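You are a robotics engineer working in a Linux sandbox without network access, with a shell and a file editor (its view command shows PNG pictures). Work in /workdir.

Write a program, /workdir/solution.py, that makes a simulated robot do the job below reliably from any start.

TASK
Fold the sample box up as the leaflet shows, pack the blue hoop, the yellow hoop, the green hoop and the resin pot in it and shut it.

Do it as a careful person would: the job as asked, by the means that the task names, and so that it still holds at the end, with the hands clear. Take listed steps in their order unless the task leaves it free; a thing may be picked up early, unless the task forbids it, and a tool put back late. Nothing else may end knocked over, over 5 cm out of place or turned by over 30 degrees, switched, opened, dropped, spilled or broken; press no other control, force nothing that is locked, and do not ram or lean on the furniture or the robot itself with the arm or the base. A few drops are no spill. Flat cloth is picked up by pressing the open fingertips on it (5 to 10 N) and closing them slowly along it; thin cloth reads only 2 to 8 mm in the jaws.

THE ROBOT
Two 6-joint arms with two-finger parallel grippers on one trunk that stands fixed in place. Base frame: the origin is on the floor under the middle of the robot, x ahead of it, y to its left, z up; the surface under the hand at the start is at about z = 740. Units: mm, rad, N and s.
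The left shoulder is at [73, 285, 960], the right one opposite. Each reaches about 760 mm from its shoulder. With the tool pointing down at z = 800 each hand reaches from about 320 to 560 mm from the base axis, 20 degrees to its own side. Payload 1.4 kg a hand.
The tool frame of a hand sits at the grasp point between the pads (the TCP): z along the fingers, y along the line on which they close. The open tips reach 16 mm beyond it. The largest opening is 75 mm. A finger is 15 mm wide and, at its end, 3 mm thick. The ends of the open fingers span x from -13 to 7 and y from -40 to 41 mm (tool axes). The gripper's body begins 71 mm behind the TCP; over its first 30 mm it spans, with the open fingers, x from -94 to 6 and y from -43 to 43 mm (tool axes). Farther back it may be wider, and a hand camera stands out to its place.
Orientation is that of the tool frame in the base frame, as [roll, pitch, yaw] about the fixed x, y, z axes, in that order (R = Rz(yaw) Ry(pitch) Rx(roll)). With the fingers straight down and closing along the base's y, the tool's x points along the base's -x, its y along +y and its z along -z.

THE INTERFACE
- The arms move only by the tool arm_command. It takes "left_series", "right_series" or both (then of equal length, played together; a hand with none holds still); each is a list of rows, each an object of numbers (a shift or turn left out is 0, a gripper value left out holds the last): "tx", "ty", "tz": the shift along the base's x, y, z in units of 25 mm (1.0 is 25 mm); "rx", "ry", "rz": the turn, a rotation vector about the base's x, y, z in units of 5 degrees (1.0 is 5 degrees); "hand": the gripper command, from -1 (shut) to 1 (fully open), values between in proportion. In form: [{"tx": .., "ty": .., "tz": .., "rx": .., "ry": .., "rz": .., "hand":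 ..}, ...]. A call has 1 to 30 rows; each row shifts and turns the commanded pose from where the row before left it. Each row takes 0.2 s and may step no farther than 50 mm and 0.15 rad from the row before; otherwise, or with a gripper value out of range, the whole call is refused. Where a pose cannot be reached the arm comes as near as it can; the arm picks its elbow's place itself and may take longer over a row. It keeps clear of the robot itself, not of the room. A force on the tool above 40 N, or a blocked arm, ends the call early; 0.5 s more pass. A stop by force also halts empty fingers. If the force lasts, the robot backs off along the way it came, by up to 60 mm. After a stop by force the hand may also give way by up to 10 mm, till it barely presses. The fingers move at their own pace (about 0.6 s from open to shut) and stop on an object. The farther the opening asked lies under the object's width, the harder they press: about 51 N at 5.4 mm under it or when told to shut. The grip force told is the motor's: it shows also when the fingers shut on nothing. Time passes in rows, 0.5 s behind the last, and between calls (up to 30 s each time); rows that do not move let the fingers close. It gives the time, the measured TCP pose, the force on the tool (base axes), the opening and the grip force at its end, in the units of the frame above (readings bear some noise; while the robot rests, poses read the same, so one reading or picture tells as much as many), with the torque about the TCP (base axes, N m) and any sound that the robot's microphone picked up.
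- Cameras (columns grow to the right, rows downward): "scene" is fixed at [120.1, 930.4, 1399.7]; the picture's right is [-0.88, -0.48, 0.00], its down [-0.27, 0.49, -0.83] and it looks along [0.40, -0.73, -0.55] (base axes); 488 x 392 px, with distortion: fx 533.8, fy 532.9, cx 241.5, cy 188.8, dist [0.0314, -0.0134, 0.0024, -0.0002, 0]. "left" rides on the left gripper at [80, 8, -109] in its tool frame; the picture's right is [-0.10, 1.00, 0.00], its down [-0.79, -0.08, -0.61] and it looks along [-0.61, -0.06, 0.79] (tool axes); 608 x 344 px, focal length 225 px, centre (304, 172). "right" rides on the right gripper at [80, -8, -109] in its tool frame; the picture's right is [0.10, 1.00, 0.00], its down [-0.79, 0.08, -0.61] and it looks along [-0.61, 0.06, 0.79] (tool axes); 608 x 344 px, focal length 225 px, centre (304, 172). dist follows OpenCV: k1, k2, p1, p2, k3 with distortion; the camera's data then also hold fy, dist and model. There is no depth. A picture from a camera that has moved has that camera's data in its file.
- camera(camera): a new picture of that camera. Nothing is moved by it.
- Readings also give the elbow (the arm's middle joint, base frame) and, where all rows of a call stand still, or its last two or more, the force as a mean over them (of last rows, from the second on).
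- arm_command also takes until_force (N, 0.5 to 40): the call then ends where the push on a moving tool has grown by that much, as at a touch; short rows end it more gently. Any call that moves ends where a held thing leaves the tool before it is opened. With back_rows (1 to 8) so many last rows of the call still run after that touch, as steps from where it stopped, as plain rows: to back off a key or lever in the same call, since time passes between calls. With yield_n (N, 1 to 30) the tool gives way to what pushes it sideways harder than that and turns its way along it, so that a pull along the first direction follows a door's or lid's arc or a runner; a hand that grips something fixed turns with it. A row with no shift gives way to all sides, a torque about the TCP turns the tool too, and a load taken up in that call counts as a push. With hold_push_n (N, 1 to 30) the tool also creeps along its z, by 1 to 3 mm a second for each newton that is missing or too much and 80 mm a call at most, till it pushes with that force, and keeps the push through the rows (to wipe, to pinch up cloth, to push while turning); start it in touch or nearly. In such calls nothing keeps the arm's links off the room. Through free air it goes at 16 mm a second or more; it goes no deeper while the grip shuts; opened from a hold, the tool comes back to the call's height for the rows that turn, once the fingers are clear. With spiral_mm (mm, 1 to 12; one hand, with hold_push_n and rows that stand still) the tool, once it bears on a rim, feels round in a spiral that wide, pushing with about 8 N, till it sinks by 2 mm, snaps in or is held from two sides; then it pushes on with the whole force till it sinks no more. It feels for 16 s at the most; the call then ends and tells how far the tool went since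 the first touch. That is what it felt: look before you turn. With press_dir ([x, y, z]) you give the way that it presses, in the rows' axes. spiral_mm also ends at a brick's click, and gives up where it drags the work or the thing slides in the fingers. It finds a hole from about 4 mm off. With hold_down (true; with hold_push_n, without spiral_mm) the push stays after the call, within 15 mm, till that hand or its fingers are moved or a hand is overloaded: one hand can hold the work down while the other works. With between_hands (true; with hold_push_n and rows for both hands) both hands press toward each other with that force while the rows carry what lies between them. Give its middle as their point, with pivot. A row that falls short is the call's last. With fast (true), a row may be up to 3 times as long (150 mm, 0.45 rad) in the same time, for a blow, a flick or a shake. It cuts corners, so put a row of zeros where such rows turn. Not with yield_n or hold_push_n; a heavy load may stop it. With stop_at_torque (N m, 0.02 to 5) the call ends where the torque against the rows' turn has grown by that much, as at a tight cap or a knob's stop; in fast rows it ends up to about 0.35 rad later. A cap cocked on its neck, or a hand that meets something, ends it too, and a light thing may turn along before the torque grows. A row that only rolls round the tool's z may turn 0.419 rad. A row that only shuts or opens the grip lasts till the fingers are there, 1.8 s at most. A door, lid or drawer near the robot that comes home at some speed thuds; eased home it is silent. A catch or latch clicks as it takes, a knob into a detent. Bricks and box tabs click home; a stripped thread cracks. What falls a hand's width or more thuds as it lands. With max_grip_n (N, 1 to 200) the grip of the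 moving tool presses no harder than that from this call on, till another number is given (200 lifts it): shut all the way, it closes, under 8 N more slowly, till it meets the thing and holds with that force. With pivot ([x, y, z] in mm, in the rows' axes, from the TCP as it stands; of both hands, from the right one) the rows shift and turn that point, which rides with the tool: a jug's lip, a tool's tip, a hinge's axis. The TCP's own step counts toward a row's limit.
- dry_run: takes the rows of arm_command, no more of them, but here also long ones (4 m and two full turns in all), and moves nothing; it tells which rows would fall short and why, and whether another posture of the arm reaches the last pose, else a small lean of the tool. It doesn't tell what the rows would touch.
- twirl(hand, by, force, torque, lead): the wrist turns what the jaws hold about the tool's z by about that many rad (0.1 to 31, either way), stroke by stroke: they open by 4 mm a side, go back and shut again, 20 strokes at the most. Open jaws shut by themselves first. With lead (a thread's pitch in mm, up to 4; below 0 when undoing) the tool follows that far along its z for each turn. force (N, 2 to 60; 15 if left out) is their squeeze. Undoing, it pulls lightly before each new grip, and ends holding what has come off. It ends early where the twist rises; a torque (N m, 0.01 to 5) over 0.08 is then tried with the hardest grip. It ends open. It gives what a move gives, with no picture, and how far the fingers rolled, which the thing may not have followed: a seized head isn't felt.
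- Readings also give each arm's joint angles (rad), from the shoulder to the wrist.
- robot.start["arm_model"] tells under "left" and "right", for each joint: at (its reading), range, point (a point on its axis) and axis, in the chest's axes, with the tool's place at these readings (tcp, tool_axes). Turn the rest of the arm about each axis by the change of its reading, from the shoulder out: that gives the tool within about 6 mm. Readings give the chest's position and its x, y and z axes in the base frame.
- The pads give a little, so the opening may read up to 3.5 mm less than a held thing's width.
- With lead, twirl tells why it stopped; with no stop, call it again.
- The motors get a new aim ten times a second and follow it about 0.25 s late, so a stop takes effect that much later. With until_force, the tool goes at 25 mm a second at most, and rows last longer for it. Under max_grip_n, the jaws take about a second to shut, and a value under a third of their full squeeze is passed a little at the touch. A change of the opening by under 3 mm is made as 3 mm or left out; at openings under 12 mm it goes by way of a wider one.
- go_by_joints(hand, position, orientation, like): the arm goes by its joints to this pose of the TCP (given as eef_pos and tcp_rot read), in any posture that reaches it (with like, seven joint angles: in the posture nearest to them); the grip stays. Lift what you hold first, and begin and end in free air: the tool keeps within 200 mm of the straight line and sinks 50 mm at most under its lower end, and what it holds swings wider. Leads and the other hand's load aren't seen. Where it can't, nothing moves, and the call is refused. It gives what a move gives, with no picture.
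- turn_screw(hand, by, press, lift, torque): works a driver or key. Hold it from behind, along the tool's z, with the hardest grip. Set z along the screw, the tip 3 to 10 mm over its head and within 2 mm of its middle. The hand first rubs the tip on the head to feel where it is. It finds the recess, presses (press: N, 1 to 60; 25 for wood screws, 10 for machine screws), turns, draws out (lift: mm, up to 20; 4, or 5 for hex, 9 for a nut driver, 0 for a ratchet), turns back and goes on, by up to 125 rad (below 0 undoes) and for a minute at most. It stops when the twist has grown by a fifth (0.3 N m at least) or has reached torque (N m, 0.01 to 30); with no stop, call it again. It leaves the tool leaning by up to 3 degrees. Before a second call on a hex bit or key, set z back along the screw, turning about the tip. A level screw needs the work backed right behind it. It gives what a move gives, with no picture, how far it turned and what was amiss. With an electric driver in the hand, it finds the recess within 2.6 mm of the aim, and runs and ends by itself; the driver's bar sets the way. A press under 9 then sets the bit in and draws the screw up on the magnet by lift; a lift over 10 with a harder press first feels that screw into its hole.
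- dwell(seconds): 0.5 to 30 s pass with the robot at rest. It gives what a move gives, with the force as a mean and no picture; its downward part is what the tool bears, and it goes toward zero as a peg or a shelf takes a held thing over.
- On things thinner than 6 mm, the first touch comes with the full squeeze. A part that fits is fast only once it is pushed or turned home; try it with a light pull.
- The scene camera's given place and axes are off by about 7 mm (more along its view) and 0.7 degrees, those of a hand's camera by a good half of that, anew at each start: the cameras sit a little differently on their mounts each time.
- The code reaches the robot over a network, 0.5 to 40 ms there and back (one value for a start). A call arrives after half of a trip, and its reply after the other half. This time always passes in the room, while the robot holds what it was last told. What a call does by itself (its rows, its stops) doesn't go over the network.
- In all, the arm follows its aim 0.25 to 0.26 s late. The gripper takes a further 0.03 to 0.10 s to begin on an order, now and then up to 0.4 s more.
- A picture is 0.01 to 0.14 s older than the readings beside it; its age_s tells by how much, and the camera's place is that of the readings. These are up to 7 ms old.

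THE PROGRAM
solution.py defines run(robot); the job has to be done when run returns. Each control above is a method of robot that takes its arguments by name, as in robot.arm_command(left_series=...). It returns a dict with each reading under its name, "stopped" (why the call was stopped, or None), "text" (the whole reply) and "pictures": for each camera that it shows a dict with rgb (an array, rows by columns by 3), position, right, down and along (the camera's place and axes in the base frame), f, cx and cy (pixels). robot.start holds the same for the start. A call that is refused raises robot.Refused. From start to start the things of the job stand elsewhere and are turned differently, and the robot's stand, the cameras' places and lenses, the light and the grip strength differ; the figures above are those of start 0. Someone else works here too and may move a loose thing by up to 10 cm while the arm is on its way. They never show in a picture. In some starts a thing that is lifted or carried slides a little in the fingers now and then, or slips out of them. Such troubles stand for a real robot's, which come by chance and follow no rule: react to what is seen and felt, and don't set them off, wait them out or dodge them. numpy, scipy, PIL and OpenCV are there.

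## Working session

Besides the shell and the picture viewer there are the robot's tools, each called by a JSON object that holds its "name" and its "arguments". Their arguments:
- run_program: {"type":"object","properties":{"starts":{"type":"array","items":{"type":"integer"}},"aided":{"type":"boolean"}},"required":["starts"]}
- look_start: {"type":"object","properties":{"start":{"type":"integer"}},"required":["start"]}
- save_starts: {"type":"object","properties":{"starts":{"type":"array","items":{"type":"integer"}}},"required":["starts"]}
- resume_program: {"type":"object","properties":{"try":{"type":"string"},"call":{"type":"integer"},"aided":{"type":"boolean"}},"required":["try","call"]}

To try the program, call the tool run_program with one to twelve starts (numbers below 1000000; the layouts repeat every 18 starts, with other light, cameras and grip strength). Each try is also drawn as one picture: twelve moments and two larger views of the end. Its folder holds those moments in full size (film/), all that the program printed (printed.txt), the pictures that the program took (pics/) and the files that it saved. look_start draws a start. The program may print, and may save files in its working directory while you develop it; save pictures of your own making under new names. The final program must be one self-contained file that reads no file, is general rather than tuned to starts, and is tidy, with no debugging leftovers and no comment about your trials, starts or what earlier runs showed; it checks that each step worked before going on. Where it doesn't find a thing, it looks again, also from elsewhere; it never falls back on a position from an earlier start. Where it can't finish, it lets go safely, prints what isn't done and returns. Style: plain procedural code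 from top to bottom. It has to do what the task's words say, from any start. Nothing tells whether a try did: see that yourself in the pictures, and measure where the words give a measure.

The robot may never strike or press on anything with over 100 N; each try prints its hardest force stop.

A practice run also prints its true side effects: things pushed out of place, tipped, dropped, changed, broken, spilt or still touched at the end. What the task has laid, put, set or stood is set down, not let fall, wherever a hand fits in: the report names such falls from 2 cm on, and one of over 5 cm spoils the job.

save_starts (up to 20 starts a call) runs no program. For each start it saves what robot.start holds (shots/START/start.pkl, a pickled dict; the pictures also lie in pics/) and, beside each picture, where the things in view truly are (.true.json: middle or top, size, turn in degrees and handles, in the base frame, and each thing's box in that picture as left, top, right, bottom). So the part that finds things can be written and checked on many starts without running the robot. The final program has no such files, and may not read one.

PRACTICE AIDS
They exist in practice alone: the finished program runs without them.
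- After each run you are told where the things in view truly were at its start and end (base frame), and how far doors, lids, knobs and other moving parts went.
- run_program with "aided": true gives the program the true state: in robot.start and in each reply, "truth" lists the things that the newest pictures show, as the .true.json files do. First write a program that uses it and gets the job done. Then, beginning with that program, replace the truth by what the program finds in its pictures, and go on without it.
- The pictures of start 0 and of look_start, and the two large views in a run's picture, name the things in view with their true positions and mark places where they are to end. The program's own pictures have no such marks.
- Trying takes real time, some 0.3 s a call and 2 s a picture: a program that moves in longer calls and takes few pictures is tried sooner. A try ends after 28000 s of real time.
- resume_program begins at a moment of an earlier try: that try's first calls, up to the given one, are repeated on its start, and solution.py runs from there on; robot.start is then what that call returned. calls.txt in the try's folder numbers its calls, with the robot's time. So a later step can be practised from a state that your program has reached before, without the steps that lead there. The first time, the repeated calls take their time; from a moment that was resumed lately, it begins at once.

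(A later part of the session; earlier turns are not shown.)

View /workdir/v/mosaic.png

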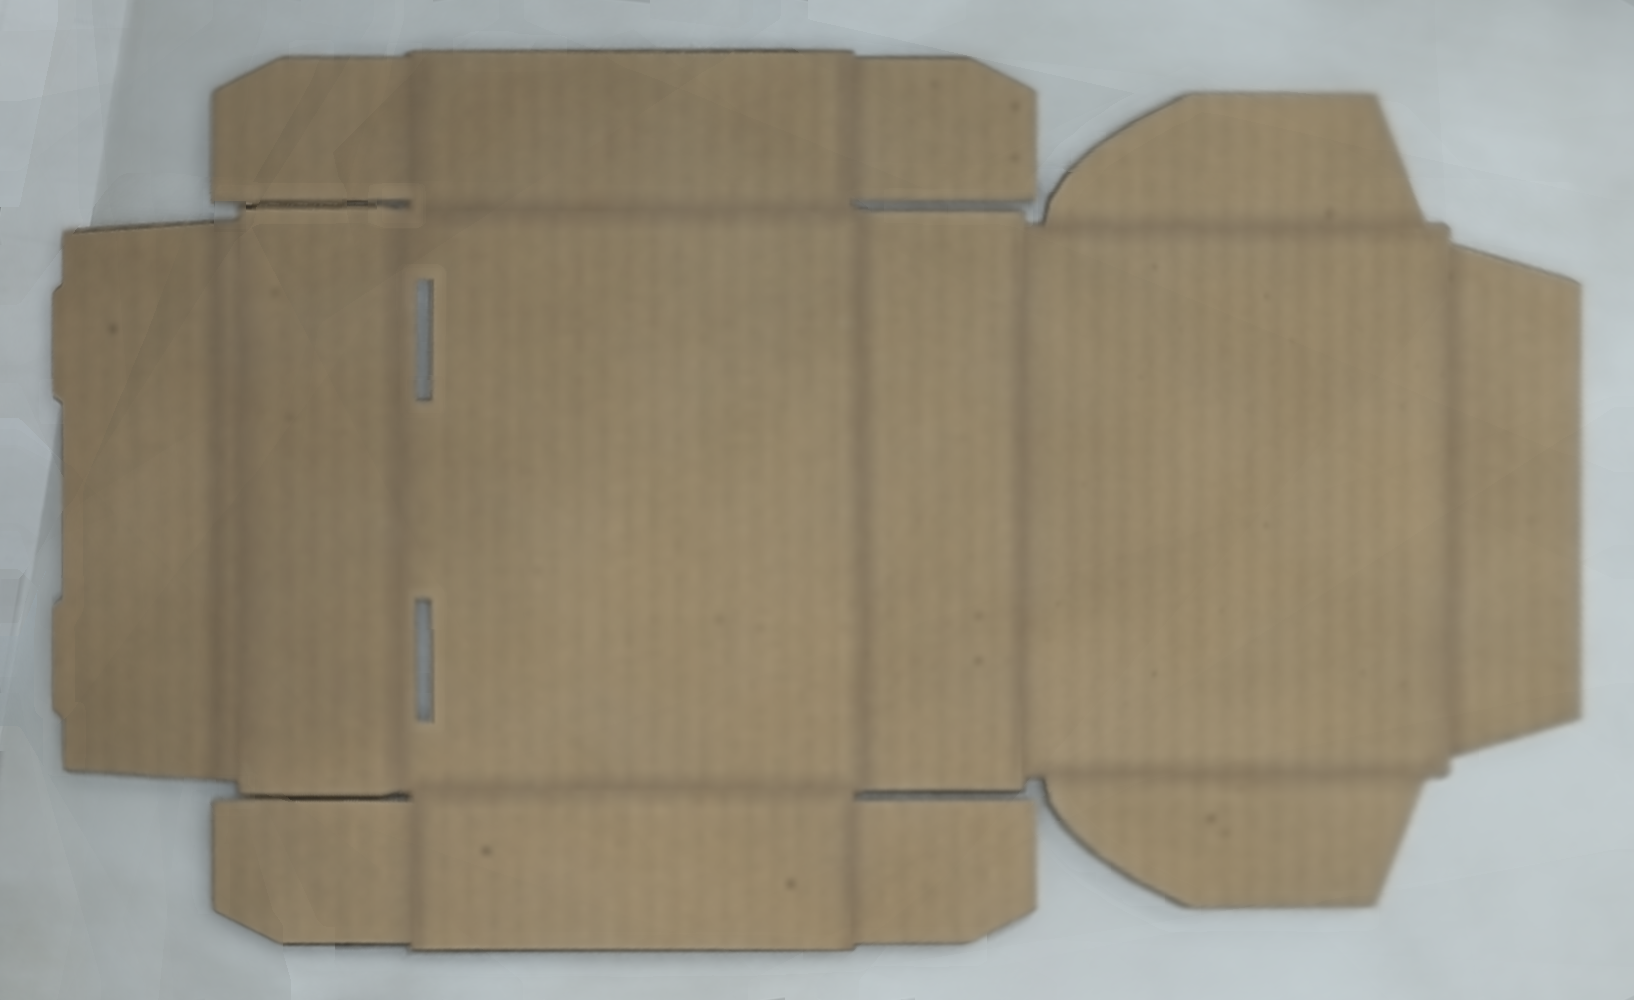

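```bash
cd /workdir; ls; wc -l *.py
```

```text
__pycache__
cal0.pkl
cal14.pkl
dev.py
fits.pkl
half.txt
kin.py
lib.py
offline.py
pics
prim.py
prim2.py
runs
sheet.py
shots
show.py
solution.py
start0
t1.py
t10.py
t2.py
t3.py
t4.py
t5.py
t6.py
t7.py
t8.py
t9.py
v
   27 dev.py
   33 kin.py
  128 lib.py
    3 offline.py
   85 prim.py
  578 prim2.py
    8 sheet.py
    8 show.py
    5 solution.py
   15 t1.py
   18 t10.py
   20 t2.py
   62 t3.py
   38 t4.py
   23 t5.py
   26 t6.py
   21 t7.py
   12 t8.py
   37 t9.py
 1147 total
```

```bash
cd /workdir; cat kin.py; echo ------; cat t9.py; echo ------; cat lib.py
```

```text
import numpy as np
from scipy.spatial.transform import Rotation as Rot
LO=np.array([-2.583,-1.536,0.035,-1.536,0.035,-2.059]); HI=np.array([3.019,2.059,3.054,1.536,3.107,2.059])
def rx(a): c,s=np.cos(a),np.sin(a); return np.array([[1,0,0],[0,c,-s],[0,s,c]])
def ry(a): c,s=np.cos(a),np.sin(a); return np.array([[c,0,s],[0,1,0],[-s,0,c]])
def rz(a): c,s=np.cos(a),np.sin(a); return np.array([[c,-s,0],[s,c,0],[0,0,1]])
SG={'left':-1,'right':1}
FORE=np.hypot(245,60); BEND=np.arctan2(60,245)
def fk(h,q,full=False):
    g=SG[h]; b=np.array([60,-300*g,960.]); A=rz(g*q[0])
    s=b+A@[20,0,0]; e=s+A@ry(q[1])@[0,0,264]; w=e+A@ry(q[1]+q[2]-BEND)@[0,0,FORE]
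    B=A@ry(q[1]+q[2]+q[3]); c=w+B@[0,0,74]
    R=B@rx(g*(q[4]-np.pi/2))@rz(g*q[5])
    p=c+R@[44,0,166.4]
    return (p,R,(s,e,w,c)) if full else (p,R)
def ik(h,p,R):
    g=SG[h]; c=np.asarray(p)-R@[44,0,166.4]-[60,-300*g,960.]
    a=np.arctan2(c[1],c[0]); M=rz(-a)@R; z=M[:,2]
    pit=np.arctan2(z[0],z[2])%(2*np.pi); b=-np.arcsin(np.clip(z[1],-1,1))
    N=rx(-b)@ry(-pit)@M
    r=np.hypot(c[0],c[1])-20-74*np.sin(pit); zz=c[2]-74*np.cos(pit); d=np.hypot(r,zz)
    k=(d*d-264**2-FORE**2)/(2*264*FORE); e=np.arccos(np.clip(k,-1,1))
    q2=np.arctan2(r,zz)-np.arctan2(FORE*np.sin(e),264+FORE*np.cos(e)); q3=e+BEND
    q=np.array([g*a,q2,q3,pit-q2-q3,np.pi/2+g*b,g*np.arctan2(N[1,0],N[0,0])])
    return q,min((q-LO).min(),(HI-q).min(),(264+FORE-d)/100)
if __name__=='__main__':
    from dev import *
    for i in (0,1,8,16):
        s=start(i)
        for h in SG:
            q=np.delete(s[h+'_joint angles'],2); p,R=fk(h,q); R0=Rot.from_euler('xyz',s[h+'_tcp_rot'])
            print(h,(p-s[h+'_eef_pos']).round(1),np.degrees((Rot.from_matrix(R)*R0.inv()).as_rotvec()).round(2),(ik(h,p,R)[0]-q).round(4))
    print(fk('left',[0.257, 0.483, 1.339, 1.307, 1.58, 0.274]),Rot.from_euler('xyz',[3.136, 0.014, -3.124]).as_matrix())
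------
from dev import *
from kin import *
D=np.pi/180
def ikv(h,p,R):
    g=SG[h]; c=p-R@np.array([44,0,166.4])-[60,-300*g,960.]
    a=np.arctan2(c[...,1],c[...,0]); ca,sa=np.cos(a)[...,None],np.sin(a)[...,None]
    X=ca*R[...,0,:]+sa*R[...,1,:]; Y=ca*R[...,1,:]-sa*R[...,0,:]; Z=R[...,2,:]+0*X
    pit=np.arctan2(X[...,2],Z[...,2])%(2*np.pi); b=-np.arcsin(np.clip(Y[...,2],-1,1))
    n0=np.cos(pit)*X[...,0]-np.sin(pit)*Z[...,0]; n1=np.cos(b)*Y[...,0]+np.sin(b)*(np.sin(pit)*X[...,0]+np.cos(pit)*Z[...,0])
    r=np.hypot(c[...,0],c[...,1])-20-74*np.sin(pit); zz=c[...,2]-74*np.cos(pit); d=np.hypot(r,zz)
    e=np.arccos(np.clip((d*d-264**2-FORE**2)/(2*264*FORE),-1,1))
    q2=np.arctan2(r,zz)-np.arctan2(FORE*np.sin(e),264+FORE*np.cos(e))
    q=np.stack([g*a,q2,e+BEND,pit-q2-e-BEND,np.pi/2+g*b,g*np.arctan2(n1,n0)],-1)
    return q,np.minimum(np.minimum(q-LO,HI-q).min(-1),(264+FORE-d)/150)
def frame(e,s,t,lam):
    z=np.array([0,0,1.]); a=np.cross(e,z); y=s*e
    return Rot.from_rotvec(a*t*D).as_matrix()@np.array([np.cross(y,-z),y,-z]).T@ry(-lam*D)
PAN={'ls':((0,86.5),(0,1)),'rs':((0,-86.5),(0,-1)),'in':((-121,0),(-1,0)),'lw':((195,81.7),(0,1)),'rw':((195,-81.7),(0,-1)),'fl':((245.4,0),(1,0))}
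def best(c,yaw,name,tmax):
    B=rz(yaw*D); O=B@np.r_[PAN[name][0],0]+[*c,742]; e=B@np.r_[PAN[name][1],0]; out=[]
    for h in SG:
        o=(-9,)
        for s in (1,-1):
            for lam in range(-20,41,10):
                ts=np.array([-3,15,30,tmax]); Rs=np.array([frame(e,s,t,lam) for t in ts])
                P=O+Rs@np.array([-2.5,s*26,-16]); m=ikv(h,P,Rs)[1].min()
                o=max(o,(round(m,2),s,lam))
        out.append(o)
    return out
if __name__=='__main__':
  print(frame(np.array([0,1.,0]),1,0,30)[:,2])
  for i in range(18):
    t=truth(i)['sample box']; c=t['centre'][:2]; yaw=t['yaw']+90
    print(i,[int(x) for x in c+[yaw]],end=' ')
    for n in PAN:
        b=best(c,yaw,n,45); print(n,*[f"{h}{m:.2f}/{l}" for h,(m,s,l) in zip('LR',b) if m>.03],end=' | ')
    print()
------
import numpy as np, pickle, cv2
from scipy.spatial.transform import Rotation as Rot
from kin import *
np.set_printoptions(precision=1,suppress=True,linewidth=200)
D=np.pi/180
DOWN=np.diag([-1.,1,-1])
S={}; SEEN={'right joints allow a turn','left joints allow a turn '}
TIP=np.array([2.5,0,16])
LAG=np.array([.03,.25,.17,.72,.75,.65])*D
def rv(R): return Rot.from_matrix(R).as_rotvec()
def ex(w): return Rot.from_rotvec(w).as_matrix()
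def ortho(M): u,_,v=np.linalg.svd(M); return u@v
MR={'left':ortho(np.array([[-.097,.995,0],[-.787,-.077,-.612],[-.609,-.06,.791]]).T)}; MR['right']=MR['left']*[[-1,1,1],[1,-1,-1],[-1,1,1]]
MT={h:np.array([80,-7.8*SG[h],-109.2]) for h in SG}
def tool(yaw,tilt,roll=0): return rz(yaw*D)@ry(-tilt*D)@DOWN@rz(roll*D)
def pose(h,r=None):
    r=r or S['last']
    return np.array(r[h+'_eef_pos']),Rot.from_euler('xyz',r[h+'_tcp_rot']).as_matrix()
def sag(h,q):
    a=q[1]+q[2]; b=a+q[3]
    return D*np.array([0,0,-.7*np.sin(a-BEND),.75*np.sin(b)*np.sin(q[4]),-.3*np.cos(b)*np.cos(q[4])*-1,0])
def true_fk(h,q,c):
    p,R=fk(h,q+c[:6]*D+sag(h,q)); return p+c[6:9],R
def true_cam(h,q,c):
    p,R=true_fk(h,q,c); return p+R@(MT[h]+c[12:15]),R@ex(c[9:12]*D)@MR[h]
def pic_q(h,p):
    R=ortho(np.array([p['right'],p['down'],p['along']]).T)@MR[h].T
    return ik(h,p['position']-R@MT[h],R)[0]
def want(h,tip,R):
    c=S['cal'][h]; q0=ik(h,np.array(tip)-R@TIP-c[6:9],R)[0]; q=q0-c[:6]*D
    return q-sag(h,q-sag(h,q))
def margin(q): return min((q-LO).min(),(HI-q).min(),q[2]-BEND-.05)
def now(h):
    p,R=true_fk(h,ik(h,*pose(h))[0],S['cal'][h]); return p+R@TIP,R
def init(robot,cal=None,state=None):
    S['robot']=robot; S['last']=robot.start; S['n']=0; S['cal']=cal or {h:np.zeros(15) for h in SG}
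    S['cmd']={h:pose(h) for h in SG}; S['aim']={h:now(h) for h in SG}; S['dir']={h:np.zeros(6) for h in SG}; S['bias']={h:np.zeros(6) for h in SG}
    S['F']={h:np.zeros(3) for h in SG}; S['truth']={}
    if state: S.update(pickle.load(open(state,'rb')))
def save(name):
    pickle.dump({k:v for k,v in S.items() if k not in ('robot','last')},open(name+'.pkl','wb')); print('SAVED',name,'call',S['n'])
def call(name,**kw):
    r=getattr(S['robot'],name)(**kw); S['n']+=1
    if name!='camera': S['last']=r
    if 'truth' in r: S['truth']={t['name'].replace('sample box ',''):t for t in r['truth']}
    return r
KP=np.array([250,250,220,18,14,9.])
def plan(h,pts,step,turn):
    p0,R0=S['aim'][h]; F0=np.r_[S['F'][h],0,0,0][:6]; out=[]; o0=S['last'][h+'_opening']
    for p,R,*X in pts:
        p=p0 if p is None else np.array(p,float); R=R0 if R is None else R; w=rv(R@R0.T); F=np.r_[X[0],0,0,0][:6] if X else np.zeros(6)
        o=X[1] if len(X)>1 else None
        n=int(max(np.linalg.norm(p-p0)/step,np.linalg.norm(w)/turn,np.linalg.norm((F-F0)[:3])/4))+1
        out+=[(p0+(p-p0)*k/n,ex(w*k/n)@R0,F0+(F-F0)*k/n,None if o is None else o0+(o-o0)*k/n) for k in range(1,n+1)]; p0,R0,F0=p,R,F; o0=o0 if o is None else o
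    return out
def rows(h,way):
    out=[]; q0=want(h,*S['aim'][h]); worst=1
    for p,R,F,o in way:
        q=want(h,p,R)
        S['dir'][h]=np.clip(S['dir'][h]+(q-q0)/(.25*D),-1,1); q0=q
        give=jac(h,q,TIP).T@F/1000/KP if F.any() else 0
        qq=q+LAG*S['dir'][h]+S['bias'][h]+give; worst=min(worst,margin(qq))
        P,Q=fk(h,np.clip(qq,LO+[0,0,BEND,0,0,0]+.005,HI-.005)); P0,Q0=S['cmd'][h]
        out.append(dict(zip(['tx','ty','tz','rx','ry','rz'],map(float,np.r_[(P-P0)/25,rv(Q@Q0.T)/D/5]))))
        S['cmd'][h]=(P,Q); S['aim'][h]=(p,R); S['F'][h]=F
        if o is not None: out[-1]['hand']=float(np.clip(o/37.5-1,-1,1))
    if worst<0: print('UNREACHABLE',round(worst,2),qq.round(2))
    return out
def after(h,r,say,free,reset):
    for l in r['text'].split('\n'):
        if ':' not in l[:22] or 'sound' in l or 'click' in l:
            if l.strip() and l[:25] not in SEEN and 'as was asked' not in l: print('TEXT',S['n'],l[:260]); SEEN.add('' if 'click' in l or 'short' in l else l[:25])
    p,R=now(h); a=S['aim'][h]
    if say: print(S['n'],h[0],'aim',tobox(a[0]),'err',S['B'][1].T@(p-a[0]),'F',S['B'][1].T@r[h+'_wrist_force'],'o',r[h+'_opening'],r[h+'_grip_force'],(r['stopped'] or '')[:85],end=' ')
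    if r['stopped'] or reset or h+' hand out of reach' in r['text']: S['cmd'][h]=pose(h); S['aim'][h]=(p,R); S['dir'][h]=np.zeros(6); S['bias'][h]=np.zeros(6); S['F'][h]=np.zeros(3)
    elif free: S['bias'][h]+=.7*(want(h,*a)-ik(h,*pose(h))[0])
def path(h,pts,hand=None,step=25,turn=.09,say=True,free=False,**kw):
    rs=rows(h,plan(h,pts,step,turn))
    if hand is not None: rs[0]['hand']=hand
    for i in range(0,len(rs),30):
        r=call('arm_command',**{h+'_series':rs[i:i+30]},**kw)
        if r['stopped'] or 'out of reach' in r['text']: break
    after(h,r,say,free,'hold_push_n' in kw)
    if say: ang()
    return r
def both(L,Rr,hands=(None,None),step=25,turn=.09,say=True,free=False,**kw):
    rs={}
    for h,pts,g in zip(SG,(L,Rr),hands):
        rs[h]=rows(h,plan(h,pts,step,turn))
        if g is not None: rs[h][0]['hand']=g
    n=max(map(len,rs.values()))
    for h in SG: rs[h]+=[{}]*(n-len(rs[h]))
    for i in range(0,n,30):
        r=call('arm_command',**{h+'_series':rs[h][i:i+30] for h in SG},**kw)
        if r['stopped']: break
    for h in SG: after(h,r,say,free,False)
    if say: ang()
    return r
def move(h,p,R=None,F=(0,0,0),**kw): return path(h,[(p,R,S['B'][1]@F)],**kw)
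def grip(h,v,**kw): return call('arm_command',**{h+'_series':[{'hand':v}]},**kw)
def pic(c,name=None):
    r=call('camera',camera=c); p=r['pictures'][c]
    if name: pickle.dump(dict(p,hand=c,truth=r.get('truth'),cal=S['cal']),open(name+'.pkl','wb'))
    return p
def setbox(c,yaw): S['B']=(np.array([c[0],c[1],740.]),rz(yaw*D)); S['yaw']=yaw
def W(u,v,z): return S['B'][0]+S['B'][1]@[u,v,z]
def tobox(p): return S['B'][1].T@(p-S['B'][0])
def T(yaw,tilt,roll=0): return tool(yaw+S['yaw'],tilt,roll)
def ang(*names):
    t=S['truth']; b=t.get('sample box',{})
    print('|',' '.join(f"{''.join(w[0] for w in n.split())}={t[n]['now']:.0f}" for n in sorted(t) if 'now' in t[n] and abs(t[n]['now'])>.5),*[int(x) for x in b.get('centre',[])+[b.get('yaw',0),b.get('tilt',0)]])
def jac(h,q,pt):
    """tip velocity and turn per joint"""
    p,R=fk(h,q); out=[]
    for e in np.eye(6)*1e-5:
        p1,R1=fk(h,q+e); out.append(np.r_[(p1+R1@pt-p-R@pt),rv(R1@R.T)]/1e-5)
    return np.array(out).T
def cmdq(h,p,R,F=None):
    q=want(h,p,R)
    return q if F is None else q+jac(h,q,TIP)[:3].T@F/1000/KP
def travel(h,p,R,o=None,low=None,say=False):
    """joint-space move between two free poses"""
    c=S['cal'][h]; p0,R0=S['aim'][h]; q0,q1=want(h,p0,R0),want(h,p,R); low=min(p0[2],p[2]) if low is None else low
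    n=int(max(abs(q1-q0).max()/.07,np.linalg.norm(rv(R@R0.T))/.07,np.linalg.norm(p-p0)/25))+1; way=[]
    for k in range(1,n+1):
        P,Q=true_fk(h,q0+(q1-q0)*k/n,c); P=P+Q@TIP; P[2]=max(P[2],low); way.append((P,Q))
    way[-1]=(p,R)
    return path(h,way,hand=None if o is None else o/37.5-1,step=45,turn=.14,free=True,say=say,max_grip_n=200)
```

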